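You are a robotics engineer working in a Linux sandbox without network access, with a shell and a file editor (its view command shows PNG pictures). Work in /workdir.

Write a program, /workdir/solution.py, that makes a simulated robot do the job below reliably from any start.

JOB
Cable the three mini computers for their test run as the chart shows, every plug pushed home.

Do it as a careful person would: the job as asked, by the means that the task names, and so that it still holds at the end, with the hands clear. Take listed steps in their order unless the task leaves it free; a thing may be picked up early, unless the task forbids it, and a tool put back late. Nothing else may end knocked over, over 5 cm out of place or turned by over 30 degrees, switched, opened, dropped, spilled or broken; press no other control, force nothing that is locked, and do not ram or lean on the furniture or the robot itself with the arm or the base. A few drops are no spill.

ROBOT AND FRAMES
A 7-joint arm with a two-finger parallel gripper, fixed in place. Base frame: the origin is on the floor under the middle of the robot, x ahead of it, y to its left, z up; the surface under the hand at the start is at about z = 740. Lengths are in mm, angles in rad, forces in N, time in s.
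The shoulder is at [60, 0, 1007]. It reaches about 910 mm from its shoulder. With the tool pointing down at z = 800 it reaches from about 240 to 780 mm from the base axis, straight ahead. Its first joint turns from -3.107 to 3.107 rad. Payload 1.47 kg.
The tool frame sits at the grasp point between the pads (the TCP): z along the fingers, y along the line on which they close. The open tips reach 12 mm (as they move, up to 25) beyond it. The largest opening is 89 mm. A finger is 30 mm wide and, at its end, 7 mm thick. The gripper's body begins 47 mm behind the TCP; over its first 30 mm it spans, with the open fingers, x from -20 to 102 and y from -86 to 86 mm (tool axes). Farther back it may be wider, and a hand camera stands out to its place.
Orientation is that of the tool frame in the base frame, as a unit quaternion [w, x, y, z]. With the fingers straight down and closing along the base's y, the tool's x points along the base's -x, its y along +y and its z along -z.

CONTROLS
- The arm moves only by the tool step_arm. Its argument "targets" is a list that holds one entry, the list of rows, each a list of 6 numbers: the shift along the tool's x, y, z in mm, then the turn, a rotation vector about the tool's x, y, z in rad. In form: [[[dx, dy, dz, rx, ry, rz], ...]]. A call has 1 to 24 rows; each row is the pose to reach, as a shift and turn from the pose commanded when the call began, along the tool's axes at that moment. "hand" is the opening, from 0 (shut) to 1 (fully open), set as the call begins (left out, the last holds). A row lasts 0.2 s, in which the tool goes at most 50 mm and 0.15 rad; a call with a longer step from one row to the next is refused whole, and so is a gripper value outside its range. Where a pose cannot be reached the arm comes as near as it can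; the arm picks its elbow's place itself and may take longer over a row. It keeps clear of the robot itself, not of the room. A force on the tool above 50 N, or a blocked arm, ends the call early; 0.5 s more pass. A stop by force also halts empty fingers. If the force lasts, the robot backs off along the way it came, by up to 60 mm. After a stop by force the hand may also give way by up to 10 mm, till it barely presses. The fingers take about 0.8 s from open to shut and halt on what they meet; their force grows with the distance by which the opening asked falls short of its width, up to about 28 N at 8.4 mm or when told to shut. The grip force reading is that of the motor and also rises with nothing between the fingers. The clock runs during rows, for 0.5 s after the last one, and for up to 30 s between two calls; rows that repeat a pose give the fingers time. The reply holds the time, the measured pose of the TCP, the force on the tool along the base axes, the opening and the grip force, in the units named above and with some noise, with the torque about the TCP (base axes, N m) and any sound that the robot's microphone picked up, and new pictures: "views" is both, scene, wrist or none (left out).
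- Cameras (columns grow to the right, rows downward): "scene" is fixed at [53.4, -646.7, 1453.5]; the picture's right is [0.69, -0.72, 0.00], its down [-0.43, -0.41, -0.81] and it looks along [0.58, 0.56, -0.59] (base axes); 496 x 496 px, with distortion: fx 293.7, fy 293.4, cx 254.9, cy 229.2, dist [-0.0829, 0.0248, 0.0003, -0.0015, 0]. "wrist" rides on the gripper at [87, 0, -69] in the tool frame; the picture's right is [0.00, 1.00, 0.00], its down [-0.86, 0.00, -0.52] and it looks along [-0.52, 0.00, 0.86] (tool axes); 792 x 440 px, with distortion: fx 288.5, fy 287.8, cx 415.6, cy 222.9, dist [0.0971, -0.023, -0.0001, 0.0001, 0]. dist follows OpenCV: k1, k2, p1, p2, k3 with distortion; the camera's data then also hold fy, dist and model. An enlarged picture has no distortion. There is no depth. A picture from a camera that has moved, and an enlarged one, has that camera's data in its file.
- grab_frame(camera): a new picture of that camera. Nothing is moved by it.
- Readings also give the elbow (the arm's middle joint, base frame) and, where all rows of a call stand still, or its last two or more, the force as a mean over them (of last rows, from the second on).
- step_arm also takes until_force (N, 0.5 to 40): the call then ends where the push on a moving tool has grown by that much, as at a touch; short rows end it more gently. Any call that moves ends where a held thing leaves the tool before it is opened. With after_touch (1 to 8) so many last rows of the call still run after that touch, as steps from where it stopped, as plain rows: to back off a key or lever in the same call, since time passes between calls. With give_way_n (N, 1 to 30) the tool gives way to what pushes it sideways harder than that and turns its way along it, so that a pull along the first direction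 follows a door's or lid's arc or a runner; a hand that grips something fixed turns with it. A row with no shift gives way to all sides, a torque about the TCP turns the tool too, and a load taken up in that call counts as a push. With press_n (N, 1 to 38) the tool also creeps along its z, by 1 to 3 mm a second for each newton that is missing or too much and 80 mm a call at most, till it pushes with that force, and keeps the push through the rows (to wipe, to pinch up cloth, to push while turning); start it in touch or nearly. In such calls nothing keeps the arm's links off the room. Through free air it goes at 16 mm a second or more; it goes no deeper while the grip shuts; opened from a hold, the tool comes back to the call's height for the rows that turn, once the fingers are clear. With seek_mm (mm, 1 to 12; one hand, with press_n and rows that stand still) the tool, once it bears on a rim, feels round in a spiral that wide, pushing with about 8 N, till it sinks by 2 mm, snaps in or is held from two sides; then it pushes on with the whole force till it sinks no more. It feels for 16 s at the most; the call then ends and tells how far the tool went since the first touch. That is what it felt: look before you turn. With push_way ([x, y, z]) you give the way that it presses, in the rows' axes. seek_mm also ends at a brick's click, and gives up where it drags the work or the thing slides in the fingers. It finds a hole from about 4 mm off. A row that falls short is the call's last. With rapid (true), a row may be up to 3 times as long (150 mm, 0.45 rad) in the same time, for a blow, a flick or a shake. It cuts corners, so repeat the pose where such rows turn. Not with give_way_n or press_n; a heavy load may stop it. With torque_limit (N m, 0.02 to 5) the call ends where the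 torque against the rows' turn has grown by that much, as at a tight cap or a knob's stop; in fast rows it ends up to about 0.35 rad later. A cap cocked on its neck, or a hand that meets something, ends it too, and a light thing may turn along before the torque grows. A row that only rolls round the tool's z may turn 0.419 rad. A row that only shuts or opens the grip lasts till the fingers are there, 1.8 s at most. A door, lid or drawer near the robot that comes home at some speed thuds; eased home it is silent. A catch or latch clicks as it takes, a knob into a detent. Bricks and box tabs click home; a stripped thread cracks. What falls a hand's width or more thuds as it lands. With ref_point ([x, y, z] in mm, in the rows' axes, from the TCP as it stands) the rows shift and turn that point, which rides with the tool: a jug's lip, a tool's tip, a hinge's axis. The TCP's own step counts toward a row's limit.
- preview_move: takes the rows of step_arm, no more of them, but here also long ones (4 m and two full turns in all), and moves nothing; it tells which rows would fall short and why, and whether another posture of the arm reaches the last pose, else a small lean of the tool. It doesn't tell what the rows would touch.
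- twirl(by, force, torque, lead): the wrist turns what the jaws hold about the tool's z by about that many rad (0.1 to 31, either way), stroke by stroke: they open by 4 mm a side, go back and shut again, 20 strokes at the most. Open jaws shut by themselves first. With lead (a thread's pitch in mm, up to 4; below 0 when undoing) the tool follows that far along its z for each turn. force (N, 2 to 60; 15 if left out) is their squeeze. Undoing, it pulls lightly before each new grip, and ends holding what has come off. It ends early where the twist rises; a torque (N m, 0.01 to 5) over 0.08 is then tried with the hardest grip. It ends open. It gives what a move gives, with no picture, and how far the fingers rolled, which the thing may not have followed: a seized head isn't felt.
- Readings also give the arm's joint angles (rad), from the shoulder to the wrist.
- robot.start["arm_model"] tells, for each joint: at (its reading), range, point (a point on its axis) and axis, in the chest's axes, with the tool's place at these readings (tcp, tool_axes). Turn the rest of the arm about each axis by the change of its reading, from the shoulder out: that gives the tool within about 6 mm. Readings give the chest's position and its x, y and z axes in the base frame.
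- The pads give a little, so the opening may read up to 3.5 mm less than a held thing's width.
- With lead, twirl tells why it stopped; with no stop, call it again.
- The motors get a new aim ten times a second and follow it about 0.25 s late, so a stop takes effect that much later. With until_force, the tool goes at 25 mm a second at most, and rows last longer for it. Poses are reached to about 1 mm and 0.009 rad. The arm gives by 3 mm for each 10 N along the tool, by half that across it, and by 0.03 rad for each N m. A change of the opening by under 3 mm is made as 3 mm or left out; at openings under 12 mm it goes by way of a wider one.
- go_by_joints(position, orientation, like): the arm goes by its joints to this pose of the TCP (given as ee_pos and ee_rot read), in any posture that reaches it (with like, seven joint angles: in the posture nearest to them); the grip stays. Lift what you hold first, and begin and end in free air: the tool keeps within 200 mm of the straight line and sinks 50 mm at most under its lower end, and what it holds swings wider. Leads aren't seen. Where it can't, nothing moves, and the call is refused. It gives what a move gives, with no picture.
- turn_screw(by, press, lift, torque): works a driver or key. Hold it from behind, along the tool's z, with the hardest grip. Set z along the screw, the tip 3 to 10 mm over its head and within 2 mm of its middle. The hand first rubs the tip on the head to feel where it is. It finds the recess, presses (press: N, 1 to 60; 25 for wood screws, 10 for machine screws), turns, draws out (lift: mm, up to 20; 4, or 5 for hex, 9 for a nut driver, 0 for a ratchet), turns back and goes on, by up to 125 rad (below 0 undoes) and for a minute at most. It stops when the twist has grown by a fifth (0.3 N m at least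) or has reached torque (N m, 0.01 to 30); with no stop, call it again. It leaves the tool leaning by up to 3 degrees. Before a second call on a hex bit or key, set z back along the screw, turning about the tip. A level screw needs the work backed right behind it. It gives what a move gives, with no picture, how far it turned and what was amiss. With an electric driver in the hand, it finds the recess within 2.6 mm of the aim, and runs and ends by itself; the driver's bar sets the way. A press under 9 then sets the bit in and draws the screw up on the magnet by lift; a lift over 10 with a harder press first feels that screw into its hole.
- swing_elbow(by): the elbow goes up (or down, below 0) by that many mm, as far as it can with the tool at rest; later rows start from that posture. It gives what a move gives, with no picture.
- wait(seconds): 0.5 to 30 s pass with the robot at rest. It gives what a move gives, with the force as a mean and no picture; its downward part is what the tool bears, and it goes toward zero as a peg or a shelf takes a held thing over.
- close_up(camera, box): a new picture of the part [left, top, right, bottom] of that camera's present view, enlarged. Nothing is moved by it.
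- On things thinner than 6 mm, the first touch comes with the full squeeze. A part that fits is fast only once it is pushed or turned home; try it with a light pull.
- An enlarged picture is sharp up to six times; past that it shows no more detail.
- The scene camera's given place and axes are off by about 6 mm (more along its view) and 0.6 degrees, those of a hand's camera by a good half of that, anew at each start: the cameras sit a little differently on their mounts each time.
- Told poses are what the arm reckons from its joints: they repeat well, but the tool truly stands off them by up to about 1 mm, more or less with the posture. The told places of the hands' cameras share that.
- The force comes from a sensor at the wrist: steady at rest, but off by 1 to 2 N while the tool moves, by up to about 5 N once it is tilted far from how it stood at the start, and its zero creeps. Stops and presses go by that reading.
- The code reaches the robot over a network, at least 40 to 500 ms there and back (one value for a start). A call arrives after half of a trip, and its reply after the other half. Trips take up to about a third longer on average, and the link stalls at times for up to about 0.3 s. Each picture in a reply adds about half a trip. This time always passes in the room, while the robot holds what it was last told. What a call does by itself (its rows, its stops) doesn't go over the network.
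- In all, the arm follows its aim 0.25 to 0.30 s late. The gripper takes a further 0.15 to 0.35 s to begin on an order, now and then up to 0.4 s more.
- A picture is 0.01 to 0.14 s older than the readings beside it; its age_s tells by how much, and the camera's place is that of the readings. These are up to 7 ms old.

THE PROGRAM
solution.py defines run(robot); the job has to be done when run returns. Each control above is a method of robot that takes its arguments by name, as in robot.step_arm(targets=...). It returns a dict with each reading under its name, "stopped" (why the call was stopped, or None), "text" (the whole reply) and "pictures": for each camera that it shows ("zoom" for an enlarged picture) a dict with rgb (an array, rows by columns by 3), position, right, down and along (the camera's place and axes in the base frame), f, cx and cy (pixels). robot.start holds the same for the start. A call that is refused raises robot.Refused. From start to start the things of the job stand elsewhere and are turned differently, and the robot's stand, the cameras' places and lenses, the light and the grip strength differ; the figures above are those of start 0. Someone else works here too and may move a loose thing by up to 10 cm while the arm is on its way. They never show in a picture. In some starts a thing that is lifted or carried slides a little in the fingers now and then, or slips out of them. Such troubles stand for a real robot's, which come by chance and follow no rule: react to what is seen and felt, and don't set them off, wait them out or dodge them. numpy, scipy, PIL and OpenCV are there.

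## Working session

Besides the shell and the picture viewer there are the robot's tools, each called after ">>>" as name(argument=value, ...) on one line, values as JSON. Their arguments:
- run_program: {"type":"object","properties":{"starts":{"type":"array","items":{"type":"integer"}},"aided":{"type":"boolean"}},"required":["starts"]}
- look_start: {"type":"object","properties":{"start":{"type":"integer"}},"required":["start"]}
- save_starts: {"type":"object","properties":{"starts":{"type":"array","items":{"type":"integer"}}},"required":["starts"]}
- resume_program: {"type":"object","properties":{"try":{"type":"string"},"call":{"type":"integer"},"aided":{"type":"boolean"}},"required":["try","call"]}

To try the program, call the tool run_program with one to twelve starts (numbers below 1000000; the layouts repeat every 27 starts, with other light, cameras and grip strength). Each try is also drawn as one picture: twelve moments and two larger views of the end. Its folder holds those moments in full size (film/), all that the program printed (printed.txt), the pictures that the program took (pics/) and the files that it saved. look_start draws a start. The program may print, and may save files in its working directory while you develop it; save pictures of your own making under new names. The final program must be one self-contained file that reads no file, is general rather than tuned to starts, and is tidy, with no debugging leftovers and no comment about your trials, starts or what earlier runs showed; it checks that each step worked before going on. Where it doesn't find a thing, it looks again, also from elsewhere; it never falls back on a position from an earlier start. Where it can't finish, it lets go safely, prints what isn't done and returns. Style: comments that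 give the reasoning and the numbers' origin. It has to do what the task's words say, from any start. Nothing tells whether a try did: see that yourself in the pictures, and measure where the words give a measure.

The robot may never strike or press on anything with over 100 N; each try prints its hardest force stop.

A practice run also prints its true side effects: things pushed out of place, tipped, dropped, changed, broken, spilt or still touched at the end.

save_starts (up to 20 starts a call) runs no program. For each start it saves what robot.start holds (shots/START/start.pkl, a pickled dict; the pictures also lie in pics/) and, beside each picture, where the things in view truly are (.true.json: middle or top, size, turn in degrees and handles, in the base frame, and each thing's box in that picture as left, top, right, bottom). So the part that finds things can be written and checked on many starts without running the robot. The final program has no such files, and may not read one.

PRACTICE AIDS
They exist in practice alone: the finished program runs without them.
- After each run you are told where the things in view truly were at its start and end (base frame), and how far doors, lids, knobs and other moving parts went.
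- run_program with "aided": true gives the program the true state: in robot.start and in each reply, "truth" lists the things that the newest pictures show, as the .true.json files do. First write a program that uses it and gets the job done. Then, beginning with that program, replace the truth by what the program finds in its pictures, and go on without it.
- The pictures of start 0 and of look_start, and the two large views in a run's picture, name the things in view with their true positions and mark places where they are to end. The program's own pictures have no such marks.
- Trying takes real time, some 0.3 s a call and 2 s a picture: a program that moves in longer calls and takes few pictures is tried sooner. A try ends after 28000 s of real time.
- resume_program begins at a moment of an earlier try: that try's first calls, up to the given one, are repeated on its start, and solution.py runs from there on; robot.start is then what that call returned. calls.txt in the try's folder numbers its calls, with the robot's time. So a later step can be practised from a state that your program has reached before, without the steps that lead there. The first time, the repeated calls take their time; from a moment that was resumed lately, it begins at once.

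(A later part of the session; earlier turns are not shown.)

```bash
cd /workdir/my; cat src/c_* src/d_*
```

```text
# ---------------------------------------------------------------- the rail

FACE_STEP = 0.5      # mm per pixel in straightened pictures of the boxes' faces


def face_grid(half_y, half_z):
    z, y = np.meshgrid(np.arange(-half_z, half_z + 0.01, FACE_STEP),
                       np.arange(-half_y, half_y + 0.01, FACE_STEP), indexing="ij")
    return y, z


def mouth_distance(kind, y, z):
    """Signed distance from the rim of a socket."""
    if kind is POWER:
        return np.hypot(y, z) - kind.mouth[0]
    return np.maximum(abs(y) - kind.mouth[0], abs(z) - kind.mouth[1])


def match_face(view, centre, distance, span, rim_only):
    """Find sockets (given as distances from their rims) near centre: (likeness, place)."""
    half_z, half_y = (np.array(distance.shape) - 1) * FACE_STEP / 2
    ends = centre + np.outer((-1, 1), (0, half_y - 4, 0))
    rays = ends - view.position
    # Range squared over depth is the blur across the face: beyond 650 over two mm per pixel.
    if (np.sum(rays ** 2, 1) > 650 * rays[:, 0]).any():
        return 0.0, centre
    if not view.sample(view.inside.astype(np.uint8), ends[None]).all():
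        return 0.0, centre
    y, z = face_grid(half_y + span, half_z + span)
    image = view.sample(view.rgb, centre + np.stack([0 * y, y, z], -1)).max(-1).astype(np.float32)
    if rim_only:     # on the dark boxes only the bright rim stands out
        model = np.exp(-(distance / 0.8) ** 2 / 2).astype(np.float32)
        image = cv2.GaussianBlur(image, (0, 0), 0.7)
        model, image = (a - cv2.GaussianBlur(a, (0, 0), 3) for a in (model, image))
    else:
        model = cv2.GaussianBlur(np.clip(distance / FACE_STEP + 0.5, 0, 1).astype(np.float32), (0, 0), 1.5)
    score = cv2.matchTemplate(image, model, cv2.TM_CCOEFF_NORMED)
    j, i = np.unravel_index(score.argmax(), score.shape)
    if not (0 < j < score.shape[0] - 1 and 0 < i < score.shape[1] - 1):
        return 0.0, centre
    shift = [k + 0.5 * (a - c) / (a - 2 * b + c - 1e-9)
             for k, (a, b, c) in ((i, score[j, i - 1:i + 2]), (j, score[j - 1:j + 2, i]))]
    return score[j, i], centre + np.r_[0, np.array(shift) * FACE_STEP - span]


class Rail:
    """Where the row of boxes stands, and the bench under it."""
    ENDS = -353.0, 445.0     # of the rail, from the green computer
    DEPTH = 405.0    # from the sockets to the bench's front edge

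    def __init__(self, x, y, bench):
        # Middle of the green computer's sockets, the rail's slopes in x and z, each box's own shift.
        self.state = np.r_[x, y, bench + SOCKET_HEIGHT, np.zeros(2 + len(BOXES))]
        self.bench = bench

    @classmethod
    def find(cls, view, bench):
        """A first guess from the lower edge of the green computer, the largest green patch."""
        hue, saturation, _ = cv2.split(cv2.cvtColor(view.rgb, cv2.COLOR_RGB2HSV))
        green = ((hue > 45) & (hue < 85) & (saturation > 90) & view.unhidden()).astype(np.uint8)
        count, patches, stats, _ = cv2.connectedComponentsWithStats(
            cv2.morphologyEx(green, cv2.MORPH_OPEN, np.ones((7, 7), np.uint8)))
        for k in 1 + np.argsort(-stats[1:count, cv2.CC_STAT_AREA])[:3]:
            points = view.at_height(np.argwhere(patches == k)[:, ::-1], bench + SOCKET_HEIGHT + BOX_BOTTOM)
            x = np.percentile(points[:, 0], 1)
            edge = points[points[:, 0] < x + 15, 1]
            if 85 < np.ptp(edge) < 150:      # the box is 116 wide
                return cls(x, (edge.min() + edge.max()) / 2, bench)
        return None

    def place(self, box, along):
        x, y, z, slope_x, slope_z = self.state[:5]
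        shift = self.state[5 + list(BOXES).index(box)]
        return np.array([x + slope_x * along, y + along + shift, z + slope_z * along])

    def socket(self, name):
        return self.place(*SOCKETS[name][:2])

    def face(self, y):
        return self.state[0] + self.state[3] * (y - self.state[1])

    def covers(self, points, margin):
        """Are these points in the rail or its boxes, or nearer to them than margin?"""
        along = points[..., 1] - self.state[1]
        return ((points[..., 0] > self.face(points[..., 1]) - margin) & (points[..., 2] < self.state[2] + BOX_TOP + margin)
                & (along > self.ENDS[0] - margin) & (along < self.ENDS[1] + margin))

    def shell(self):
        """Points on the front, top and right end of the rail; its foot runs on past the hub."""
        along, heights = np.arange(*self.ENDS, 4), (2, 8, 14, 25, 38, 50, 62, 74)
        hub_end = BOXES["HUB"][0] - 60
        points = np.concatenate([part.reshape(-1, 3) for part in (
            lattice((0,), along, heights), lattice((12, 24, 36, 48, 60), along[::2], (74,)),
            lattice(np.arange(4, 60, 4), (self.ENDS[0], hub_end), heights))])
        points = points[(points[:, 1] >= hub_end) | (points[:, 2] <= 25)] + (0, self.state[1], self.bench)
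        points[:, 0] += self.face(points[:, 1])
        return points

    def sight_socket(self, view, name, span):
        """Where this view shows the socket on the face, or None."""
        box, _, kind = SOCKETS[name]
        dark = box in ("MONITOR", "NETWORK")
        likeness, place = match_face(view, self.socket(name), mouth_distance(kind, *face_grid(11, 8)), span, dark)
        return place if likeness > (0.45 if dark else 0.7) else None

    def sight_box(self, view, box, span):
        middle, row = BOXES[box]
        y, z = face_grid(50, 9)
        distance = np.min([mouth_distance(kind, y - PITCH * (1 - i), z) for i, (_, kind) in enumerate(row)], 0)
        likeness, place = match_face(view, self.place(box, middle), distance, span, False)
        return place if likeness > 0.55 else None

    def adjust(self, sightings, model):
        """Fit the rail and the arm's errors together to the sightings; the median miss in px."""
        # Joints err by a few mrad, the mount by some 4 mm and 0.4 degrees; the boxes are clamped, and level.
        spread = np.r_[[0.003] * 7, [4] * 3, [0.008] * 3, 30, 30, 10, 0.02, 0.0002, [0.3] * len(BOXES)]
        expected = np.r_[np.zeros(13), self.state[:3], np.zeros(len(self.state) - 3)]

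        def misses(x):
            model.errors, self.state = x[:13].copy(), x[13:].copy()
            out = []
            for view, seen in sightings.items():
                view.correct(model)
                out += [view.project(self.place(box, along)) - pixel for box, along, pixel in seen]
            return np.ravel(out)

        best = least_squares(lambda x: np.r_[misses(x) / 0.4, (x - expected) / spread],
                             np.r_[model.errors, self.state], loss="soft_l1", x_scale=spread).x
        return np.median(abs(misses(best)))

    def calibrate(self, views, model):
        """First by whole boxes, then by single sockets.  True if the views came to agree."""
        for span in (16, 4, 2.5):
            sightings = {}
            for view in views:
                view.correct(model)
                if span > 10:
                    seen = [(box, BOXES[box][0], self.sight_box(view, box, span))
                            for box in ("RED", "GREEN", "BLUE", "HUB")]
                else:
                    seen = [(s.box, s.along, self.sight_socket(view, name, span)) for name, s in SOCKETS.items()]
                sightings[view] = [(box, along, view.project(p)) for box, along, p in seen if p is not None]
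            if sum(len(seen) > 0 for seen in sightings.values()) < 4:
                return False
            miss = self.adjust(sightings, model)
        self.bench = self.state[2] - SOCKET_HEIGHT
        return miss < 0.5


# ---------------------------------------------------------------- plugs and cords

EDGE_RADIUS = 1.5    # the rounding of a plug body's edges


class Plug:
    """A plug's pose: the middle of its body, and axes with x toward the nose and z up.

    Its top and bottom are alike.  Standing on its side, it has its width and height exchanged.
    """

    def __init__(self, colour, centre, axes, on_side=False):
        self.colour, self.kind, self.on_side = colour, KIND[colour], on_side
        self.centre, self.axes = np.array(centre, float), axes
        self.half = np.r_[BODY, (self.kind.width, self.kind.height)[::-1 if on_side else 1]] / 2
        self.score = 0.0
        self.socket = None      # its name, once the plug sits in one

    @property
    def yaw(self):
        return np.arctan2(self.axes[1, 0], self.axes[0, 0])

    @property
    def pitch(self):
        return np.arcsin(self.axes[2, 0])

    @property
    def roll(self):
        return np.arctan2(self.axes[2, 1], self.axes[2, 2])

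    @property
    def tail(self):
        """Where the cord leaves the boot."""
        return self.centre - self.axes[:, 0] * (BODY / 2 + BOOT)

    def outline(self, eye):
        """Points on the plug's outline as seen from eye, and their outward normals."""
        eye = (eye - self.centre) @ self.axes
        core = self.half - EDGE_RADIUS
        points, normals = [], []
        for along, a, b in ((0, 1, 2), (1, 2, 0), (2, 0, 1)):
            for sign_a, sign_b in itertools.product((1, -1), repeat=2):
                facing_a, facing_b = sign_a * eye[a] - core[a], sign_b * eye[b] - core[b]
                if facing_a * facing_b >= 0:     # on the outline just one of an edge's faces is seen
                    continue
                corner, normal = np.zeros(3), np.zeros(3)
                corner[[a, b]] = sign_a * core[a], sign_b * core[b]
                normal[[a, b]] = unit(np.array([sign_a * abs(facing_b), sign_b * abs(facing_a)]))
                for s in np.linspace(-0.85, 0.85, int(core[along] / 1.3)) * core[along]:
                    points.append(corner + s * np.eye(3)[along] + EDGE_RADIUS * normal)
                    normals.append(normal)
        # The boot tapers from a radius of 4.25 to 2.75.
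        boot = np.array([(-BODY / 2 - s, 0, 0) for s in np.linspace(0.2, 1, 5) * BOOT])
        radius = np.linspace(3.95, 2.75, 5)[:, None]
        side = unit(np.cross((1, 0, 0), eye))
        points, normals = np.array(points), np.array(normals)
        # Leave out what the boot covers of the body's outline, and the body of the boot's.
        by_boot = (points[:, 0] < -core[0] + 0.1) & (abs(points @ side) < 5.5) & (normals[:, 0] < -0.3)
        points, normals = points[~by_boot], normals[~by_boot]
        for sign in (1, -1):
            flank = boot + sign * radius * side
            reach = (-BODY / 2 - flank[:, :1]) / (eye - flank)[:, :1]
            behind_body = (abs(flank + reach * (eye - flank))[:, 1:] < self.half[1:] + 1).all(1)
            points = np.r_[points, flank[~behind_body]]
            normals = np.r_[normals, np.tile(sign * side, ((~behind_body).sum(), 1))]
        return points @ self.axes.T + self.centre, normals @ self.axes.T

    def edges(self, views, span):
        """Along each outline normal: what the pixels are, in steps of 0.4 mm."""
        steps = np.arange(-span, span + 0.01, 0.4)
        found = []
        for view in views:
            points, normals = self.outline(view.position)
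            labels = view.sample(view.labels, points[:, None] + steps[:, None] * normals[:, None], cv2.INTER_NEAREST)
            found.append((points, normals, labels))
        return (*(np.concatenate(part) for part in zip(*found)), steps)

    def align(self, views, bench, flat):
        """Move the plug till its outline lies on the pictures' edges from its colour to the bench."""
        for span in (6.0, 6.0, 4.8, 4.0, 3.2, 2.8, 2.8):
            points, normals, labels, steps = self.edges(views, span)
            own, bare = labels == self.colour, labels == BENCH
            edge = own[:, :-3] & own[:, 1:-2] & bare[:, 2:-1] & bare[:, 3:]
            offsets = np.where(edge, steps[1:-2] + 0.2, np.inf)
            offset = offsets[np.arange(len(points)), abs(offsets).argmin(1)]
            seen = np.isfinite(offset)
            if seen.sum() < 15:
                return self
            offset = offset[seen]
            rows = np.c_[normals, np.cross(points - self.centre, normals)][seen]
            weight = 1 / np.sqrt(1 + (offset / (0.15 * span)) ** 2)
            # Either it must lie flat on the bench, or it merely tends to be level and above it.
            lowest = self.centre[2] - abs(self.axes[2]) @ (self.half - EDGE_RADIUS) - EDGE_RADIUS - bench
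            level = heading(self.yaw)
            firmness = np.array((1000, 1000, 100) if flat else (8, 8, 3 * (lowest < 0)))
            prior = np.array([np.r_[0, 0, 0, level], np.r_[0, 0, 0, np.cross(level, (0, 0, 1))], np.eye(6)[2]])
            wanted = -firmness * (wrap(4 * self.roll) / 4, self.pitch, lowest)
            damping = np.diag([0.5] * 3 + [5.0] * 3)
            step = np.linalg.lstsq(np.r_[rows * weight[:, None], prior * firmness[:, None], damping],
                                   np.r_[offset * weight, wanted, np.zeros(6)], rcond=None)[0]
            self.centre = self.centre + step[:3]
            self.axes = turn(step[3:]) @ self.axes
        self.score = self.likeness(views)
        return self

    def fit(self, views, bench):
        """Find its pose nearby.  Shadows can mimic ten degrees of pitch, so lying flat has the benefit of the doubt."""
        views = sorted((v for v in views if v.sample(v.labels, self.centre[None, None], cv2.INTER_NEAREST)),
                       key=lambda v: np.linalg.norm(v.position - self.centre))[:6]
        if len(views) > 1:
            self.align(views, bench, False)
            flat = Plug(self.colour, np.r_[self.centre[:2], bench + self.half[2]], frame(self.yaw), self.on_side)
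            if flat.align(views, bench, True).score > max(self.score - 0.12, 0):
                self.centre, self.axes, self.score = flat.centre, flat.axes, max(flat.score, self.score)
        return self

    def likeness(self, views):
        """1 where the outline has the plug's colour inside it and the bench outside, all round."""
        _, _, labels, _ = self.edges(views, 1.6)
        inner, outer = labels[:, 0], labels[:, -1]
        agree = np.sum((inner == self.colour) & (outer == BENCH))
        touching = np.sum((inner == self.colour) & (outer > BENCH) & (outer != self.colour))
        hidden = np.sum((inner > BENCH) & (inner != self.colour))
        known = np.sum((inner != UNKNOWN) & (outer != UNKNOWN))
        return (agree + 0.8 * touching + 0.4 * hidden - 1.5 * np.sum(inner == BENCH)) / (known + 5)


class Scene:
    """The space over the bench, carved by several views into cells of each lead's colour."""
    CELL = np.array([1.5, 1.5, 3.0])
    LEVELS = 21      # up to just above the sockets

    def __init__(self, views, rail, near, far):
        self.views, self.rail = views, rail
        self.origin = np.array([*near, rail.bench + CORD_RADIUS])
        nx, ny = np.ceil((np.array(far) - near) / self.CELL[:2]).astype(int)
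        warps = [[view.matrix @ np.c_[(0, self.CELL[1], 0), (self.CELL[0], 0, 0),
                                      self.origin + (0, 0, level * self.CELL[2]) - view.position]
                  for level in range(self.LEVELS)] for view in views]

        def spread(image, levels):
            """Each cell gets the value of the pixel that looks through it."""
            flags = cv2.INTER_NEAREST | cv2.WARP_INVERSE_MAP
            return np.array([cv2.warpPerspective(image, warp, (ny, nx), flags=flags) for warp in levels])

        votes = np.zeros((BLACK + 1, self.LEVELS, nx, ny), np.uint8)
        for view, levels in zip(views, warps):
            cells = spread(view.labels, levels)
            for label in range(BENCH, BLACK + 1):
                votes[label] += cells == label
        most, bare, seen = votes[YELLOW:].max(0), votes[BENCH], votes.sum(0, dtype=np.uint8)
        support = most * ((most >= 2) & (most >= 5 * bare) & (2 * most >= seen))
        # Two views can meet in a ghost.  A cell is kept if, for some view, nothing
        # along its line of sight is borne out by more views.
        solid = np.zeros(support.shape, bool)
        for view, levels in zip(views, warps):
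            best = np.max([cv2.warpPerspective(plane, warp, view.size, flags=cv2.INTER_NEAREST)
                           for plane, warp in zip(support, levels)], 0)
            best = spread(cv2.dilate(best, square(3)) * (view.labels > BENCH), levels)
            solid |= (best > 0) & (support >= np.minimum(best, 4))
        cells = np.where(solid, YELLOW + votes[YELLOW:].argmax(0), np.where(seen > 1, BENCH, UNKNOWN))
        self.cells = np.ascontiguousarray(cells.astype(np.uint8).transpose(1, 2, 0))
        self.well_seen = seen[2] >= 2
        parts, _ = ndimage.label(self.cells > BENCH, np.ones((3, 3, 3)))
        real = (np.bincount(parts.ravel()) >= 40)[parts] & (parts > 0)      # 40 cells are 10 mm of cord
        self.obstacles = self.origin + np.argwhere(real) * self.CELL, self.cells[real]
        self.tolls = {}

    def at(self, points, cells=None):
        cells = self.cells if cells is None else cells
        index = np.rint((points - self.origin) / self.CELL).astype(int)
        index[..., 2] = np.maximum(index[..., 2], 0)
        inside = ((index >= 0) & (index < cells.shape)).all(-1)
        index[~inside] = 0
        return cells[index[..., 0], index[..., 1], index[..., 2]] * inside

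    def guess_plugs(self, colour, spot, on_side, roll):
        """Try a plug's shape all ways round near this spot, and fit the best two to the pictures."""
        half = Plug(colour, spot, None, on_side).half[1]
        body = lattice(np.linspace(-12, 12, 7), np.array([-1, 0, 1]) * (half - 1.5), (-3, 3)).reshape(-1, 3)
        boot = lattice(np.linspace(-16, -28, 7), (-1, 1), (0,)).reshape(-1, 3)
        around = np.r_[lattice(np.linspace(-12, 12, 5), np.array([-1, 1]) * (half + 3), (0,)).reshape(-1, 3),
                       lattice((-20, -24), (-6.5, 6.5), (0,)).reshape(-1, 3),
                       lattice((19, 23), (-4.5, 4.5), (0,)).reshape(-1, 3)]
        weights = np.r_[[1 / len(body)] * len(body), [0.4 / len(boot)] * len(boot), [-0.5 / len(around)] * len(around)]
        frames = np.array([frame(yaw) for yaw in np.arange(0, 2 * np.pi, np.pi / 12)])
        shifts = lattice(np.arange(-9, 9.1, 3), (-2, 0, 2), (-3, 0, 3)).reshape(-1, 3)
        turned = np.einsum("fij,spj->fspi", frames, shifts[:, None] + np.r_[body, boot, around])
        fits = (self.at(spot + turned) == colour) @ weights
        ways = fits.max(1)
        peaks = np.argsort(-ways * (ways >= ndimage.maximum_filter1d(ways, 5, mode="wrap")))[:2]
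        guesses = [Plug(colour, spot + frames[f] @ shifts[fits[f].argmax()], frames[f] @ frame(0, 0, roll), on_side)
                   for f in peaks if ways[f] > 0.6]
        return [plug.fit(self.views, self.rail.bench) for plug in guesses]

    def find_plugs(self, colour):
        """Plugs are where the colour is too thick for a cord."""
        thick = ndimage.uniform_filter((self.cells == colour).astype(np.float32), (7, 7, 3))
        plugs = []
        for _ in range(12):
            cell = np.array(np.unravel_index(thick.argmax(), thick.shape))
            if thick.max() < 0.6:
                break
            i, j, k = np.maximum(cell - (7, 7, 5), 0)
            thick[i:cell[0] + 8, j:cell[1] + 8, k:cell[2] + 6] = 0
            spot = self.origin + cell * self.CELL
            # Only the flat video plug looks different when it stands on its side or leans on a cord.
            for pose in ((False, 0), (True, 0), (False, 0.65), (False, -0.65))[:4 if KIND[colour] is VIDEO else 1]:
                if not any(p.score > 0.7 and np.linalg.norm(spot - p.centre) < 16 for p in plugs):
                    plugs += self.guess_plugs(colour, spot, *pose)
        kept = []
        for plug in sorted(plugs, key=lambda p: -p.score):
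            if plug.score > 0.3 and all(np.linalg.norm(plug.centre - p.centre) > 13 for p in kept):
                kept.append(plug)
        return kept

    def trace(self, start, ends):
        """Follow the cord from the plug start.  For each of ends: (cost, path) of the best way to it.

        A beam search over place and heading.  Leaving the colour and bending cost; the cord's known
        length tells its own far end from a neighbour's where cords cross or run side by side.
        An end of None stands for wherever the cord is last seen.
        """
        if start.colour not in self.tolls:
            own = ndimage.uniform_filter((self.cells == start.colour).astype(np.float32), (3, 3, 1))
            covered = ndimage.maximum_filter((self.cells != BENCH) & (self.cells != start.colour), (3, 3, 3))
            self.tolls[start.colour] = (1 - np.minimum(1.5 * own, 1)) * np.where(covered, 0.25, 1).astype(np.float32) - 0.25
        tolls, length, stride = self.tolls[start.colour], CORD_LENGTH[start.colour], 5.0
        bend, climb = lattice(np.linspace(-0.48, 0.48, 9), (-3.0, 0.0, 3.0)).reshape(-1, 2).T
        place, yaw, cost = start.tail[None], np.array([start.yaw + np.pi]), np.zeros(1)
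        history, best = [], [(np.inf, None)] * len(ends)
        for step in range(1, int((length + 30) / stride)):
            parent = np.repeat(np.arange(len(yaw)), len(bend))
            yaw = (yaw[:, None] + bend).ravel()
            rise = np.tile(climb, len(place))
            place = place[parent] + heading(yaw) * np.sqrt(stride ** 2 - 0.5 * rise ** 2)[:, None]
            place[:, 2] = np.maximum(place[:, 2] + rise, self.origin[2])
            cost = (cost[:, None] + 2 * bend ** 2 + 0.03 * abs(climb)).ravel() + self.at(place, tolls) + 0.25
            order = np.argsort(cost)[:4000]
            state = np.rint(np.c_[place[order] / (3, 3, 4), yaw[order] / 0.24]).astype(np.int64)
            keep = order[np.sort(np.unique(state @ (10 ** 9, 10 ** 6, 10 ** 3, 1), return_index=True)[1])[:500]]
            place, yaw, cost = place[keep], yaw[keep], cost[keep]
            history.append((place, parent[keep]))
            for k, end in enumerate(ends):
                total = cost - 0.2 * step      # a little less than a step over unseen ground costs
                if end is not None:
                    offset = (end.tail - place) @ end.axes
                    total = (cost + np.sum((offset / (5, 3, 5)) ** 2, 1) + (wrap(yaw - end.yaw) / 0.4) ** 2
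                             + ((step * stride + offset[:, 0] - length) / 7) ** 2)
                if total.min() < best[k][0]:
                    path, i = [], total.argmin()
                    for places, parents in history[::-1]:
                        path.append(places[i])
                        i = parents[i]
                    best[k] = total.min(), np.array([start.tail] + path[::-1])
        return best
```

```bash
cd /workdir/my; cat src/e_* src/f_*; cat off.py
```

```text
# ---------------------------------------------------------------- the arm

FULLY_OPEN = 89.0
CAMERA_SEAT = np.array([87.0, 0.0, -69.0])
JOINT_GIVE = 1.13e-6     # rad per N mm by which each joint yields to a load
WRIST_GIVE = np.array([0.18, 0.18, 0.36])    # and the mm per N that come on top, in the tool's axes


class Arm:
    """Moves in true coordinates: the told pose, corrected by the arm's model."""

    def __init__(self, robot):
        self.robot, self.model = robot, ArmModel(robot.start)
        self.flipped = False
        self.heard = set()      # a plug snaps as it goes home, and pops as it comes out
        self.note(robot.start)

    def note(self, reply):
        self.reply, self.joints = reply, np.array(reply["joint angles"])
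        self.tcp, self.tool = self.model.true_pose(told_pose(reply), self.model.forward(self.joints)[2])
        self.opening, self.force = reply["opening"], np.array(reply["force"], float)
        self.miss = np.zeros(6)
        for line in reply.get("text", "").splitlines():
            if line.startswith("heard"):
                self.heard.update(re.findall("snap|pop", line))
        self.side = 1 if self.joints[6] > 0 else -1

    def posture(self, tcp, tool, side):
        """Joint angles for the pose, or None if it is not in easy reach.

        With the camera toward the robot the last joint is near one of its two ends: side 1 or -1.
        Side 0 is the middle of its range, where the hand is flipped.
        """
        bearing, yaw = np.arctan2(tcp[1], tcp[0]), np.arctan2(-tool[0, 1], tool[1, 1])
        # Swinging the elbow out takes the wrist about 0.3 rad past its end, less with the arm stretched.
        if side and not -2.6 < side * wrap(bearing - yaw) < np.interp(np.hypot(*tcp[:2]), (600, 740), (0.35, 0.12)):
            return None
        if not side and abs(wrap(bearing - yaw + np.pi)) > 2.4:
            return None
        seed = bearing + 0.6 * side, 0.6, -0.7 * side, 1.9, 0.5 * side, 0.9, 2.6 * side
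        joints = self.model.inverse(tcp, tool, seed)
        return joints if joints is not None and joints[3] > 0.8 else None

    def take_side(self, side, anew=False):
        """Have the wrist at this side and the shoulder unwound; turn high over the bench, far from the monitor."""
        wound = abs(wrap(self.joints[0] - np.arctan2(self.tcp[1], self.tcp[0]))) > 1.3
        if side == self.side and not (wound or anew or self.flipped):
            return
        self.move(np.r_[self.tcp[:2], max(self.tcp[2], 900)])
        tool = tool_frame(flipped=not side)
        x, y, z, w = Rotation.from_matrix(tool).as_quat()
        for reach, height, width in ((380, 1000, 150), (430, 1060, 0)):
            tcp = np.array([reach, -80.0 * side, height])
            self.move(np.r_[reach, self.tcp[1].clip(-width, width), height], opening=FULLY_OPEN)
            with contextlib.suppress(self.robot.Refused):
                self.note(self.robot.go_by_joints(position=tcp.tolist(), orientation=[w, x, y, z],
                                                  like=self.posture(tcp, tool, side).tolist()))
                self.flipped = not side
                return

    def way_to(self, tcp, tool):
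        """The shift and turn to that pose, in the tool's axes."""
        return np.r_[(tcp - self.tcp) @ self.tool, Rotation.from_matrix(self.tool.T @ tool).as_rotvec()]

    def is_at(self, tcp, tool, tolerance):
        """Within tolerance mm, a turn counted at the end of a 60 mm lever."""
        way = self.way_to(tcp, tool)
        return max(np.linalg.norm(way[:3]), 60 * np.linalg.norm(way[3:])) < tolerance

    def move(self, tcp, tool=None, stride=45.0, guard=None, opening=None, look=False):
        """Go straight to the pose, stride mm a row, stopping at guard N.  True if it got there."""
        tool = self.tool if tool is None else tool
        options = {} if guard is None else {"until_force": guard}
        if opening is not None:
            options["hand"] = opening / FULLY_OPEN
        while True:
            # Rows count from the commanded pose, which is not told.  Of the last move's miss
            # about half is chance, and by that much the commanded pose differs from the read one.
            way = self.way_to(tcp, tool) - self.miss / 2
            count = 1 + int(max(np.linalg.norm(way[:3]) / stride, np.linalg.norm(way[3:]) / 0.13))
            # A picture is older than the readings, so it waits three rows for the arm to be still.
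            shares = np.minimum(np.arange(1, count + 1 + 3 * look) / count, 1)
            last = len(shares) <= 24
            views = {"views": "wrist"} if look and last else {}
            before = self.tcp, self.tool
            self.note(self.robot.step_arm(targets=[np.outer(shares[:24], way).tolist()], **options, **views))
            if self.reply["stopped"]:
                return False
            if self.is_at(tcp, tool, 5) and last:
                self.miss = self.way_to(tcp, tool)
                return True
            if last or self.is_at(*before, 4):
                return False

    def settle(self, tcp, tool, guard, tolerance):
        """A move ends up to a millimetre or two off; short ones take that out."""
        for _ in range(3):
            if self.is_at(tcp, tool, tolerance) or not self.move(tcp, tool, guard=guard):
                break
        return self.is_at(tcp, tool, 2.5)

    def stay(self, rows, **options):
        self.note(self.robot.step_arm(targets=[[[0.0] * 6] * rows], **options))

    def push(self, force, rest):
        """Shift the aim so that the hand bears with this force on what holds it; rest is the reading without one.

        The arm is stiffest along the line from its shoulder.  Just aiming deeper would
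        push up to 30 degrees askew, and jam a plug.
        """
        lever = self.model.forward(self.joints)[2][:3]
        give = JOINT_GIVE * lever @ lever.T + self.tool * WRIST_GIVE @ self.tool.T
        shift = give @ (force - rest + self.force) @ self.tool
        count = 1 + int(np.linalg.norm(shift) / 2.5)
        shares = np.minimum(np.arange(1, count + 2) / count, 1)
        self.note(self.robot.step_arm(targets=[np.outer(shares, np.r_[shift, 0, 0, 0]).tolist()]))
        return not self.reply["stopped"]

    def ease(self, rest):
        """Take the load off the hand."""
        for _ in range(3):
            if np.linalg.norm(self.force - rest) > 3:
                self.push(np.zeros(3), rest)

    def grip(self, opening):
        self.stay(1, hand=opening / FULLY_OPEN)

    def look(self, tcp, tool):
        """Go there with the fingers wide open, and take a picture."""
        self.move(tcp, tool, opening=FULLY_OPEN, look=True)
        if "wrist" not in self.reply["pictures"] or self.opening < FULLY_OPEN - 3:
            self.stay(3, hand=1.0, views="wrist")
        return View(self.reply, self.model)
# ---------------------------------------------------------------- choosing a grasp

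TIP = 24.8           # how far the nearly shut fingertips reach beyond the TCP
FINGER = 15.0        # half a finger's width
HOVER = 80.0         # the fingertips clear the boxes (74 high) and the arched cords (50) from here
# The hand by height above its tips: its reach forward, backward (the camera) and beyond a pad.
HAND = np.array([(0, 15, 15, 8), (12, 15, 15, 8), (16, 15, 15, 13), (38, 15, 15, 14), (47, 15, 15, 21),
                 (56, 17, 17, 34), (66, 18, 18, 42), (70, 20, 102, 48), (100, 38, 102, 54)], float).T
ENTRIES = np.array([(0, 0, 0)] + [r * heading(a) for r in (12, 24, 36, 50) for a in np.arange(8) * np.pi / 4])


def depth_in_hand(points, opening):
    """How deep these points (tool axes) lie in the hand, with the space between its fingers."""
    height = TIP - points[..., 2]
    front, back, side = (np.interp(height, HAND[0], row) for row in HAND[1:])
    depth = np.minimum(np.minimum(front + points[..., 0], back - points[..., 0]), opening / 2 + side - abs(points[..., 1]))
    return np.where(height > 0, depth, -np.inf)


class Grasp:
    """A way to take a plug, or a stretch of cord, from above, in terms of that thing's pose."""

    def __init__(self, back, gaps, tilt, shallow=False, flipped=False):
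        self.back = back          # of the fingers' middle, behind the thing's
        self.gaps = gaps          # left and right of it before the fingers shut
        self.tilt, self.flipped = tilt, flipped
        self.shallow = shallow    # the fingertips stay above a cord that lies beside it
        self.entry = ENTRIES[0]   # where the fingers come down, to slide in from there
        self.cost = 0.12 * max(back - 6.5, 0) + 0.12 * (10 - sum(gaps)) + 0.05 * abs(gaps[0] - gaps[1])
        self.cost += 2 * tilt + shallow * (0.8 + 6 * tilt)

    def opening(self, thing):
        return 2 * thing.half[1] + sum(self.gaps)

    def pose(self, thing, bench):
        tool = tool_frame(thing.yaw, thing.pitch + self.tilt, flipped=self.flipped)
        point = thing.centre + frame(thing.yaw, thing.pitch) @ (-self.back, (self.gaps[0] - self.gaps[1]) / 2, 0)
        corner = max(bench + 0.8, point[2] - (0.8 if self.shallow else 7.5))
        tips = corner + FINGER * abs(tool[2, 0])
        return point + tool[:, 2] * ((tips - point[2]) / tool[2, 2] - TIP), tool


def plan_grasp(thing, scene, fixed, backs, tilts, flipped):
    """The cheapest grasp.  A cord under a finger costs about 5; fixed points must be left alone."""
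    points, colours = scene.obstacles
    near = np.linalg.norm(points[:, :2] - thing.centre[:2], axis=1) < 110
    points, colours = points[near], colours[near]
    fixed = fixed[np.linalg.norm(fixed[:, :2] - thing.centre[:2], axis=1) < 170]
    # The thing's own cells bulge by some 3 mm to its sides, and by up to 20 toward the cameras.
    x, y, z = ((points - thing.centre) @ frame(thing.yaw, thing.pitch)).T
    own = (abs(y) < thing.half[1] + 3.5) & (z < thing.half[2] + 20) & (x < thing.half[0] + 8) & (colours == thing.colour)
    points, arched = points[~own], z[~own] > thing.half[2] + 5
    low, high = points[~arched], points[arched][::2]
    low[:, 2] = np.maximum(low[:, 2] - 3.75, scene.rail.bench + 2 * CORD_RADIUS)   # cells stand too tall
    # On the way out the thing must not catch under a cord or a seated plug.
    tip = thing.half[0] + thing.kind.nose
    x, y, z = np.moveaxis((np.r_[high, fixed] - thing.centre - ENTRIES[:, None]) @ frame(thing.yaw), -1, 0)
    snags = np.sum((x > -thing.half[0]) & (x < tip + 2) & (abs(y) < thing.half[1] + 2) & (z > 0), 1) / 10
    snags += np.where(ENTRIES.any(1), 0.6 + np.linalg.norm(ENTRIES, axis=1) / 40, 0)
    grasps = [Grasp(*choice, flipped) for choice in itertools.product(
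        backs, ((5, 5), (2, 6), (6, 2), (2.5, 2.5)), tilts, (False, True))]
    for grasp in grasps:
        tcp, tool = grasp.pose(thing, scene.rail.bench)
        grasp.cost += np.clip(depth_in_hand((low - tcp) @ tool, grasp.opening(thing)) / 2 + 0.25, 0, 1).sum() / 12
        grasp.cost += 20 * (depth_in_hand((fixed - tcp) @ tool, grasp.opening(thing)) > -2.5).any()
    best = None
    for grasp in sorted(grasps, key=lambda g: g.cost):
        if best and grasp.cost >= best.cost:
            break
        tcp, tool = grasp.pose(thing, scene.rail.bench)
        starts, opening = tcp + ENTRIES[:, None], grasp.opening(thing)
        costs = snags + np.clip(depth_in_hand((high - starts) @ tool, opening) / 3 + 0.7, 0, 1).sum(1) / 10
        costs += 20 * (depth_in_hand((fixed - starts) @ tool, opening) > -2.5).any(1)
        grasp.entry, grasp.cost = ENTRIES[costs.argmin()], grasp.cost + costs.min()
        best = min(best or grasp, grasp, key=lambda g: g.cost)
    return best
# offline harness: execute the src files into one namespace
import glob,pickle,os,sys,time
_src=''.join(open(f).read() for f in sorted(glob.glob('/workdir/my/src/*.py')))
exec(compile(_src,'src','exec'))
np.set_printoptions(suppress=True,precision=2,linewidth=200)
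S7=(10,18,23,12,3,20,25,4,22,8,13,24)
PAL=np.array([(90,90,90),(235,235,235),(0,200,230),(40,40,220),(40,170,40),(220,90,30),(0,0,0)],np.uint8)
def load7(st):
    s,log=pickle.load(open(f'/workdir/runs/007_start{st}/log.pkl','rb'))
    mount=ArmModel(s); V=[View(r,mount) for t,r in log if t in('over','cal')]
    rail=Rail.find(V[0],740.); g=rail.state[:2].copy(); ok=rail.calibrate(V,mount); assert ok
    views=[View(r,mount).label(rail) for t,r in log if t=='survey']
    T=[]
    for t,r in log:
        for q in r['truth']:
            if 'plug' in q['name'] and not any(np.linalg.norm(np.array(q['centre'])-o['centre'])<5 for o in T): T.append(q)
    return rail,mount,views,T,g
def topview(sc,k=2):
    c=sc.cells; occ=c>BENCH; top=c.shape[2]-1-occ[...,::-1].argmax(-1)
    lab=np.where(occ.any(-1),np.take_along_axis(c,top[...,None],-1)[...,0],np.where(sc.well_seen,1,0))
    im=PAL[lab].astype(float); h=np.where(occ.any(-1),top,0)[...,None]/30.
    im=(im*(1-h)+h*np.array([255,0,255])).astype(np.uint8)
    im=cv2.resize(im[::-1,::-1],None,fx=k,fy=k,interpolation=cv2.INTER_NEAREST)
    def px(p):
        p=np.asarray(p,float); i=(p[...,:2]-sc.origin[:2])/sc.CELL[:2]
        return np.stack([(c.shape[1]-0.5-i[...,1])*k,(c.shape[0]-0.5-i[...,0])*k],-1).round().astype(np.int32)
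    return im,px
def drawplug(im,px,p,col=(255,0,255),txt=None):
    h=p.half; c=np.array([(1,1),(1,-1),(-1,-1),(-1,1)])*h[:2]@p.axes[:,:2].T+p.centre
    cv2.polylines(im,[px(c)],True,col,1); cv2.line(im,tuple(map(int,px(p.centre))),tuple(map(int,px(p.centre+24*p.axes[:,0]))),col,1)
    cv2.putText(im,txt or '%.2f'%p.score,tuple(map(int,px(p.centre+32*p.axes[:,0])+[-12,0])),0,0.4,col,1)
def truthplug(q):
    col={'yel':YELLOW,'red':RED,'gre':GREEN,'blu':BLUE,'bla':BLACK}[q['name'][:3]]
    a=np.radians(q['yaw']+90); c=np.array(q['centre'])+heading(a)*(12-KIND[col].nose)/2
    return col,c,a
def crop(v,p,half=45,k=3):
    u=v.project(p.centre if hasattr(p,'centre') else np.array(p,float)); M=np.array([[k,0,k*(half-u[0])],[0,k,k*(half-u[1])]],float); n=2*half*k
    a=cv2.warpAffine(v.rgb[...,::-1],M,(n,n),flags=cv2.INTER_NEAREST); b=cv2.warpAffine(PAL[v.labels],M,(n,n),flags=cv2.INTER_NEAREST)
    if hasattr(p,'centre'):
        for q in v.project(p.outline(v.position)[0])@M[:,:2].T+M[:,2]:
            for im in(a,b): cv2.circle(im,tuple(map(int,q.round())),1,(255,0,255),-1)
    return np.vstack([a,b])
def nearviews(views,c,n=6):
    c=np.array(c,float)
    return sorted((v for v in views if v.sample(v.labels,c[None,None],0)),key=lambda v:np.linalg.norm(v.position-c))[:n]
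def loadlog(run):
    f=open(glob.glob('/workdir/runs/'+run+'*')[0]+'/log.pkl','rb'); L=[]
    while True:
        try: L.append(pickle.load(f))
        except Exception: return L
def decoded(r):
    return dict(r,pictures={k:dict(p,rgb=cv2.imdecode(p['rgb'],1)) for k,p in r['pictures'].items()})
def short(r):
    return '; '.join(l for l in r['text'].splitlines() if not l.startswith(('chest','joints allow','clock','opening','finger_force')))
def recal(run):
    L=loadlog(run); model=ArmModel(L[0][2]); V=[]
    for n,kw,r in L[1:]:
        if 'wrist' in r.get('pictures',{}): V.append(View(decoded(r),model))
        if len(V)==23: break
    rail=Rail.find(V[0],740.); V=V[1:]
    rail.calibrate(V,model)
    return L,model,rail
def takes(run):
    """(call number of the hover picture, colour, centre, yaw, pitch, roll, score) for each take"""
    import re
    out=[]; n=hover=0
    for l in open(glob.glob('/workdir/runs/'+run+'*')[0]+'/trace.txt'):
        m=re.match(r'\s+#(\d+)',l)
        if m: n=int(m[1])
        m=re.match(r'take\(<(\w+) \[ *([-\d.]+) +([-\d.]+) +([-\d.]+) *\] y(\S+) p(\S+) r(\S+) s(\S+) >',l)
        if m and float(m[8])>0: out.append((n,'? bench yellow red green blue black'.split().index(m[1]),np.array(m.groups()[1:4],float),*np.radians(np.array(m.groups()[4:7],float)),float(m[8])))
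    return out
def lastviews(L,model,rail,n,k=7):
    idx=[i for i in range(n,0,-1) if 'wrist' in L[i][2].get('pictures',{}) and L[i][2].get('opening',99)>80][:k]
    return [View(decoded(L[i][2]),model).label(rail) for i in idx]
```

```bash
cd /workdir/my; sed -n 1,330p src/g_*
```

```text
# ---------------------------------------------------------------- the job

CARRY = 85.0         # height of a carried plug above the bench: over the boxes and the arched cords
EYE = 228.0          # height of the camera for a survey: the open fingers pass 50 mm over the boxes
COLUMNS = np.array([360, 215, 70])      # of a survey of the whole bench, to each side of the green computer
TOUCH = 5.0          # N; well above the sensor's noise, and about the least that pulls a plug out
STEPS = 70           # fourteen plugs, and four more tries for each
EASY = 4.0           # a grasp that costs more has something under a finger
TILTS = (0.08, 0.16, 0.24, 0.32, 0.4)    # forward: that adds reach, and keeps the hand off the boxes
AXIS = np.array([0, 0, 1.2])     # a socket's axis, from the middle of its mouth as the camera sees it

Lead = namedtuple("Lead", "colour ends path")    # the left end first; the path runs from it
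Held = namedtuple("Held", "plug centre tilt flipped")    # its centre in the tool's axes; the tool's tilt against it
Option = namedtuple("Option", "cost plug socket side grasp")


def distance(a, b):
    return np.linalg.norm(a.centre - b.centre)


def pose_for(held, centre, yaw, roll=0.0):
    """The tool's pose that holds the plug level at centre."""
    tool = frame(yaw, 0, roll) @ tool_frame(0, held.tilt, flipped=held.flipped)
    return centre - tool @ held.centre, tool


class Job:
    def __init__(self, robot):
        self.arm = Arm(robot)
        self.rail = None
        self.plugged = {}         # socket's name: the plug in it
        self.leads = []           # the leads that still have a loose end, as last seen
        self.postponed = set()    # links whose lead was hard to get at
        self.tried = defaultdict(list)    # for each link, its fruitless steps since the last success
        self.doubtful = set()     # sockets whose plugs may not be home
        self.felt = set()         # and those whose plugs have since been pushed and found home
        self.surveys = 0

    # ------------------------------------------------------------ looking

    def look_from(self, x, y, height=EYE, tilts=(-0.25, -0.1, 0.05, 0.2, 0.35), retreat=230):
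        """A picture from above this spot.  Out of reach, the hand tilts forward and retreats to keep it in view."""
        arm, green = self.arm, self.rail.state[1]
        for tilt in tilts:
            eye = np.array([max(x - retreat * (tilt - tilts[0]), self.rail.face(y) - 350),
                            np.clip(y, green - 420, green + 420), self.rail.bench + height])
            yaw = arm.side * max(arm.side * np.arctan2(eye[1], eye[0] + 70) + 0.2, 0)    # off the wrist's stop
            tool = tool_frame(yaw, tilt)
            tcp = eye - tool @ CAMERA_SEAT
            if arm.posture(tcp, tool, arm.side) is not None:
                break
        return arm.look(tcp, tool)

    def turn_to(self, y):
        """Ready the wrist for looking at the bench around y."""
        self.arm.take_side(self.arm.side if y * self.arm.side < 80 else -self.arm.side)

    def look_along(self, offsets):
        """Two staggered rows of pictures, at these distances from the green computer."""
        face, green = self.rail.state[:2]
        jitter = 25 * (self.surveys % 3 - 1)
        spots = [((face - 130, green + y + 30 + jitter), (face - 335, green + y - 30 + jitter)) for y in offsets]
        return [self.look_from(*spot) for k, pair in enumerate(spots) for spot in pair[::(-1) ** k]]

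    def look_at_sockets(self):
        """The boxes from five sides and 230 mm off, for the calibration."""
        side = self.arm.side
        target = self.rail.state[:3] + (0, 200 if side < 0 else -130, 0)
        views = []
        for yaw, tilt, roll in ((0, 0.5, 0), (0.7 * side, 0.3, 0), (0, 0, 0), (0, 0.3, 0.4), (0, 0.3, -0.4)):
            tool = tool_frame(yaw, tilt, roll)
            views.append(self.arm.look(target - tool @ (CAMERA_SEAT + 230 * np.array([-0.45, 0, 0.89])), tool))
        return views

    def prepare(self):
        """Find the rail, calibrate arm and camera on its sockets, and find the leads."""
        arm = self.arm
        arm.take_side(arm.side, anew=True)
        for x, y in ((380, 0), (340, -60), (420, 60), (400, -130)):
            self.rail = Rail.find(arm.look(np.array([x, y, 1000.0]), tool_frame(0, 0.6)), 740.0)
            if self.rail is None:
                continue
            sockets, bench = [], []
            for first in (True, False):
                if not first:
                    arm.take_side(-arm.side)
                sockets += self.look_at_sockets()
                bench += self.look_along(-arm.side * COLUMNS)
            if self.rail.calibrate(sockets + bench, arm.model):
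                arm.note(arm.reply)
                self.take_stock(bench, COLOURS)
                return True
        return False

    def take_stock(self, views, colours, middle=None):
        """Carve the scene, all of it or the part around middle, and bring the leads up to date."""
        face, green = self.rail.state[:2]
        right, left = (green - 520, green + 540) if middle is None else (middle - 280, middle + 280)
        views = [view if view.labels is not None else view.label(self.rail) for view in views]
        scene = Scene(views, self.rail, (face - 440, right), (face + 40, left))
        found = []
        for colour in colours:
            leads = self.pair_up(scene, colour)
            earlier = [lead for lead in self.leads if lead.colour == colour]
            for lead in leads[:len(earlier)]:
                earlier.remove(min(earlier, key=lambda old: self.change(old, lead.ends)))
            earlier = earlier[:len(self.open_links(colour)) - len(leads)]
            self.leads = [lead for lead in self.leads if lead.colour != colour] + leads + earlier
            found += leads
        return scene, found

    @staticmethod
    def change(lead, ends):
        """How unlike the lead's last places these two plugs lie: from 0 to about 10."""
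        return min(sum(min(distance(a, b) / 12, 4.5) + distance(a, b) / 300 for a, b in zip(lead.ends, order))
                   for order in (ends, ends[::-1]))

    def loose_plugs(self, scene, colour):
        return [plug for plug in scene.find_plugs(colour)
                if all(distance(plug, seated) > 16 for seated in self.plugged.values())]

    def pair_up(self, scene, colour):
        """Which plugs belong to one lead: by its cord, and by where its ends lay before."""
        links = self.open_links(colour)
        if not links:
            return []
        plugs = [self.plugged[name] for link in links for name in link[1:] if name in self.plugged]
        plugs += self.loose_plugs(scene, colour)[:2 * len(links) + 2]
        # With all of them in sight they must pair up; otherwise a pair has to prove itself.
        worth = 100 if len(plugs) >= 2 * len(links) else 29
        pairs = []
        for i, a in enumerate(plugs[:-1]):
            for b, (cost, path) in zip(plugs[i + 1:], scene.trace(a, plugs[i + 1:])):
                folded = 2 + min(abs(distance(a, b) - 42) / 8 + abs(wrap(a.yaw - b.yaw)) / 0.25, 8)
                prior = min([folded] + [self.change(lead, (a, b)) for lead in self.leads if lead.colour == colour])
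                if bool(a.socket) != bool(b.socket):
                    # A plug that still lies where another lead ended belongs to that lead.
                    prior += 12 * any(distance(b, end) < 8 for lead in self.leads if a not in lead.ends
                                      and lead.colour == colour for end in lead.ends)
                if cost > 25:
                    cost, path = 25, np.array([a.tail, b.tail])
                ends, across = (a, b), np.cross((0, 0, 1), a.axes[:, 0] + b.axes[:, 0])
                if (a.centre - b.centre) @ across < 0:
                    ends, path = (b, a), path[::-1]
                if not (a.socket and b.socket):
                    pairs.append((cost + prior - 8 * (a.score + b.score - 1.7) - worth, Lead(colour, ends, path)))
        choices = (choice for count in range(len(links) + 1) for choice in itertools.combinations(pairs, count)
                   if len({plug for _, lead in choice for plug in lead.ends}) == 2 * count)
        return [lead for _, lead in min(choices, key=lambda choice: sum(cost for cost, _ in choice))]

    def survey(self, link, lead):
        """Look closely at where the lead was: (scene, the lead as it lies now or None)."""
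        views, scene = [], None
        for attempt in range(3):
            x, y, _ = np.mean([plug.centre for plug in lead.ends if not plug.socket], 0)
            face = self.rail.face(y)
            x = min(x, face - 95)       # any nearer, the wrist would come close to the wall
            self.surveys += 1
            self.turn_to(y)
            # No two views share a row or a column, or parallel cords would leave ghosts between them.
            spread = (-1) ** self.surveys * (1 + 0.25 * attempt)
            spots = [(x - 15, -55, EYE), (x - 150, -125, 250), (face - 310, -50, 270),
                     (face - 335, 110, 270), (x - 130, 15, EYE), (x - 60, 95, EYE)]
            # The lead may have been moved meanwhile, so old pictures are a last resort.
            views = views * (attempt == 2) + [self.look_from(at, y + spread * dy, height) for at, dy, height in spots]
            scene, found = self.take_stock(views, [link.colour], y)
            found = [new for new in found if self.serves(new, link)]
            if found:
                new = min(found, key=lambda new: self.change(lead, new.ends))
                loose = [plug for plug in new.ends if not plug.socket]
                clear = all(plug.score > 0.55 and abs(plug.centre[1] - y) < 130 for plug in loose)
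                # Among like leads a begun one must be traced, and another should be the one that was meant.
                alone, begun = len(self.open_links(link.colour)) == 1, len(loose) == 1
                meant = alone or begun or attempt > 0 or self.change(lead, new.ends) < 4
                if attempt == 2 or (clear and meant and (alone or not begun or len(new.path) > 2)):
                    return scene, new
                lead = new if meant else lead
        return scene, None

    def survey_all(self):
        self.surveys += 1
        views = []
        for side in (self.arm.side, -self.arm.side):
            self.arm.take_side(side)
            views += self.look_along(-side * COLUMNS)
        return self.take_stock(views, COLOURS)[0]

    def inspect(self):
        """Look down on the seated plugs, and doubt those whose rear ends are not where they belong."""
        views = []
        for side in (self.arm.side, -self.arm.side):
            self.arm.take_side(side)
            for y in self.rail.state[1] + 45 - side * np.array([305, 220, 130, 45]):
                views.append(self.look_from(self.rail.face(y) - 80, y, EYE, (0.05, 0.2, 0.35), 0).label(self.rail))
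        out = np.array([0, 1, 2.5, 4, 6, 8, 10])
        for name, link in LINK_OF.items():
            plug = self.home(name, link.colour)
            near = sorted(views, key=lambda view: abs(view.position[1] - plug.centre[1]))[:2]
            likeness = np.array([Plug(plug.colour, plug.centre + AXIS / 2 - d * plug.axes[:, 0], plug.axes).likeness(near)
                                 for d in out])
            if name not in self.plugged and likeness.max() > 0.6:      # a plug has stuck there unnoticed
                ends = [end for lead in self.leads if self.serves(lead, link) for end in lead.ends if not end.socket]
                self.seat(plug, min(ends, key=lambda end: distance(end, plug), default=None))
                self.doubtful.add(name)
            elif name in self.plugged.keys() - self.felt and likeness[out < 2].max() < max(likeness[out > 2].max(), 0.35):
                self.doubtful.add(name)

    def seat(self, plug, loose):
        """Note that the loose end of a lead is now this plug in its socket."""
        self.plugged[plug.socket] = plug
        leads = [lead._replace(ends=tuple(plug if end is loose else end for end in lead.ends)) for lead in self.leads]
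        self.leads = [lead for lead in leads if not all(end.socket for end in lead.ends)]

    # ------------------------------------------------------------ planning

    def open_links(self, colour=None):
        return [link for link in CHART if colour in (None, link.colour)
                and not (link.left in self.plugged and link.right in self.plugged)]

    def serves(self, lead, link):
        return lead.colour == link.colour and (
            {plug.socket for plug in lead.ends if plug.socket} == {name for name in link[1:] if name in self.plugged})

    def home(self, name, colour):
        """The plug as it sits when it is home: its body flush with the box."""
        axes = frame(-self.rail.state[3])
        plug = Plug(colour, self.rail.socket(name) - axes[:, 0] * BODY / 2, axes)
        plug.socket, plug.score = name, 0.9
        return plug

    def covering(self, link, lead):
        """How much of the lead would lie under the link's cord, which arches out like half an ellipse."""
        left, right = self.rail.socket(link.left), self.rail.socket(link.right)
        span = left[1] - right[1]
        axes = BODY + BOOT + 0.45 * np.sqrt(CORD_LENGTH[link.colour] ** 2 - span ** 2) + 25, span / 2 + 30
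        points = np.r_[[plug.centre for plug in lead.ends], lead.path]
        radius = np.linalg.norm((points - (left + right) / 2)[:, :2] / axes, axis=1)
        under = np.clip((1.15 - radius) / 0.3, 0, 1)
        return under[:2].sum() + 0.5 * under[2:].mean()

    def choose(self):
        """The next link and its lead: one that is begun, else the first in the order that buries least."""
        links = self.open_links()
        begun = [link for link in links if link.left in self.plugged or link.right in self.plugged]
        waiting = [(link, lead) for link in sorted(begun, key=lambda link: len(self.tried[link]))
                   for lead in self.leads if self.serves(lead, link)]
        if waiting and len(self.tried[waiting[0][0]]) < 6:
            return waiting[0]
        links = [link for link in links if link not in begun]
        fitting = [[k for k, lead in enumerate(self.leads) if self.serves(lead, link)] for link in links]
        fitting = [ks + [None] * (len(ks) < len(self.open_links(link.colour))) * 1 for ks, link in zip(fitting, links)]
        best = np.inf, waiting[0] if waiting else (None, None)
        for picks in itertools.product(*fitting):
            jobs = [(link, self.leads[k]) for link, k in zip(links, picks) if k is not None]
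            if not jobs or len(set(picks) - {None}) < len(jobs):
                continue
            cover = np.array([[self.covering(link, lead) for _, lead in jobs] for link, _ in jobs])
            orders = np.array(list(itertools.permutations(range(len(jobs)))))
            costs = np.array([4.0 * (link in self.postponed) + len(self.tried[link]) / 2 for link, _ in jobs])[orders[:, 0]]
            for i, j in itertools.combinations(range(len(jobs)), 2):
                costs += cover[orders[:, i], orders[:, j]]
            # Like leads go to the nearest links.
            travel = sum(abs(plug.centre[1] - self.rail.socket(name)[1]) ** 2 / 200 ** 2
                         for link, lead in jobs for plug, name in zip(lead.ends, link[1:]))
            cost = costs.min() + travel + 100 * (len(links) - len(jobs))
            if cost < best[0]:
                best = cost, jobs[orders[costs.argmin(), 0]]
        return best[1]

    def fixed(self):
        """Points on what the hand must not touch: the rail and the seated plugs."""
        box = lattice(np.linspace(-1.8, 1, 8), (-1, 0, 1), (-1, 1)).reshape(-1, 3)
        return np.concatenate([self.rail.shell()] + [plug.centre + box * plug.half for plug in self.plugged.values()])

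    def tilts(self, things, side):
        """The tilts at which the arm reaches all of these things, and can push on those in sockets."""
        def reaches(thing, tilt):
            tcp, tool = Grasp(6.5, (5, 5), tilt, flipped=not side).pose(thing, self.rail.bench)
            aim = tcp + thing.axes[:, 0] * 16 * bool(thing.socket)      # 40 N take an aim that much deeper
            return self.arm.posture(aim, tool, side) is not None

        # Flipped, it takes 0.3 rad to keep the camera 25 mm clear of the monitor's screen.
        return [tilt for tilt in TILTS[0 if side else 3:] if all(reaches(thing, tilt) for thing in things)]

    def best_option(self, link, lead, scene):
        """Which end to take, with the wrist at which side, and how."""
        todo = [name for name in link[1:] if name not in self.plugged]
        options = []
        for plug, name in zip([plug for plug in lead.ends if not plug.socket], todo):
            home = self.home(name, link.colour)
            cost = distance(plug, home) / 200 + 3 * plug.on_side
            if len(todo) == 2:
                # Once this end is in, the cord's spring turns the other outward, which fixes the wrist's side.
                other, side = (link.right, -1) if name == link.left else (link.left, 1)
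                cost += 2 * (not self.tilts([self.home(other, link.colour)], side))
            for side in (self.arm.side, -self.arm.side, 0):
                tilts = self.tilts([plug, home], side)
                if tilts:
                    grasp = plan_grasp(plug, scene, self.fixed(), (6.5, 10, 14, 18, 21), tilts[::2], not side)
                    # From 30 degrees of roll on, the fingers would turn a video plug on its side.
                    grasp.cost += EASY * (plug.kind is VIDEO and abs(plug.roll) > 0.4)
                    options.append(Option(cost + grasp.cost + 1.5 * (not side), plug, name, side, grasp))
                    break
        return min(options, key=lambda option: option.cost + 10 * (option.grasp.cost > EASY), default=None)

    def free_spot(self, lead, plug, scene, steps):
        """The one of these steps that brings the plug to the most open piece of bench."""
        points = scene.obstacles[0]
        # Its own half of the cord goes with it; crossing the other half would twist the lead.
        half = lead.path[::1 if plug is lead.ends[0] else -1][:len(lead.path) // 2 + 1]
        own = cKDTree(np.r_[half, plug.centre + np.outer(np.arange(-24, 15, 4), plug.axes[:, 0])])
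        points = points[own.query(points)[0] > plug.half[1] + 4][::3]
        spots = plug.centre + steps
        room = np.linalg.norm(points[:, :2] - spots[:, None, :2], axis=-1)
        cost = np.clip((48 - room) / 20, 0, 1).sum(1) / 15 + np.linalg.norm(steps, axis=1) / 100
        depth = self.rail.face(spots[:, 1]) - spots[:, 0]
        cost += np.maximum(75 - depth, 0) + np.maximum(depth - 260, 0) / 5
        cost += np.maximum(np.hypot(*spots[:, :2].T) - 720, 0) + 50 * (scene.at(spots) == UNKNOWN)
        for end in lead.ends:
            if end.socket:
                cost += np.maximum(np.linalg.norm(spots - end.tail, axis=1) - CORD_LENGTH[end.colour] + 40, 0)
        return steps[cost.argmin()]

    # ------------------------------------------------------------ handling

    def holds(self, thing):
        """Is it between the fingers in any way: on its side, by its boot or across its corners?"""
        return 0.55 < self.arm.opening / (2 * thing.half[1]) < 1.35

    def holds_squarely(self, plug):
```

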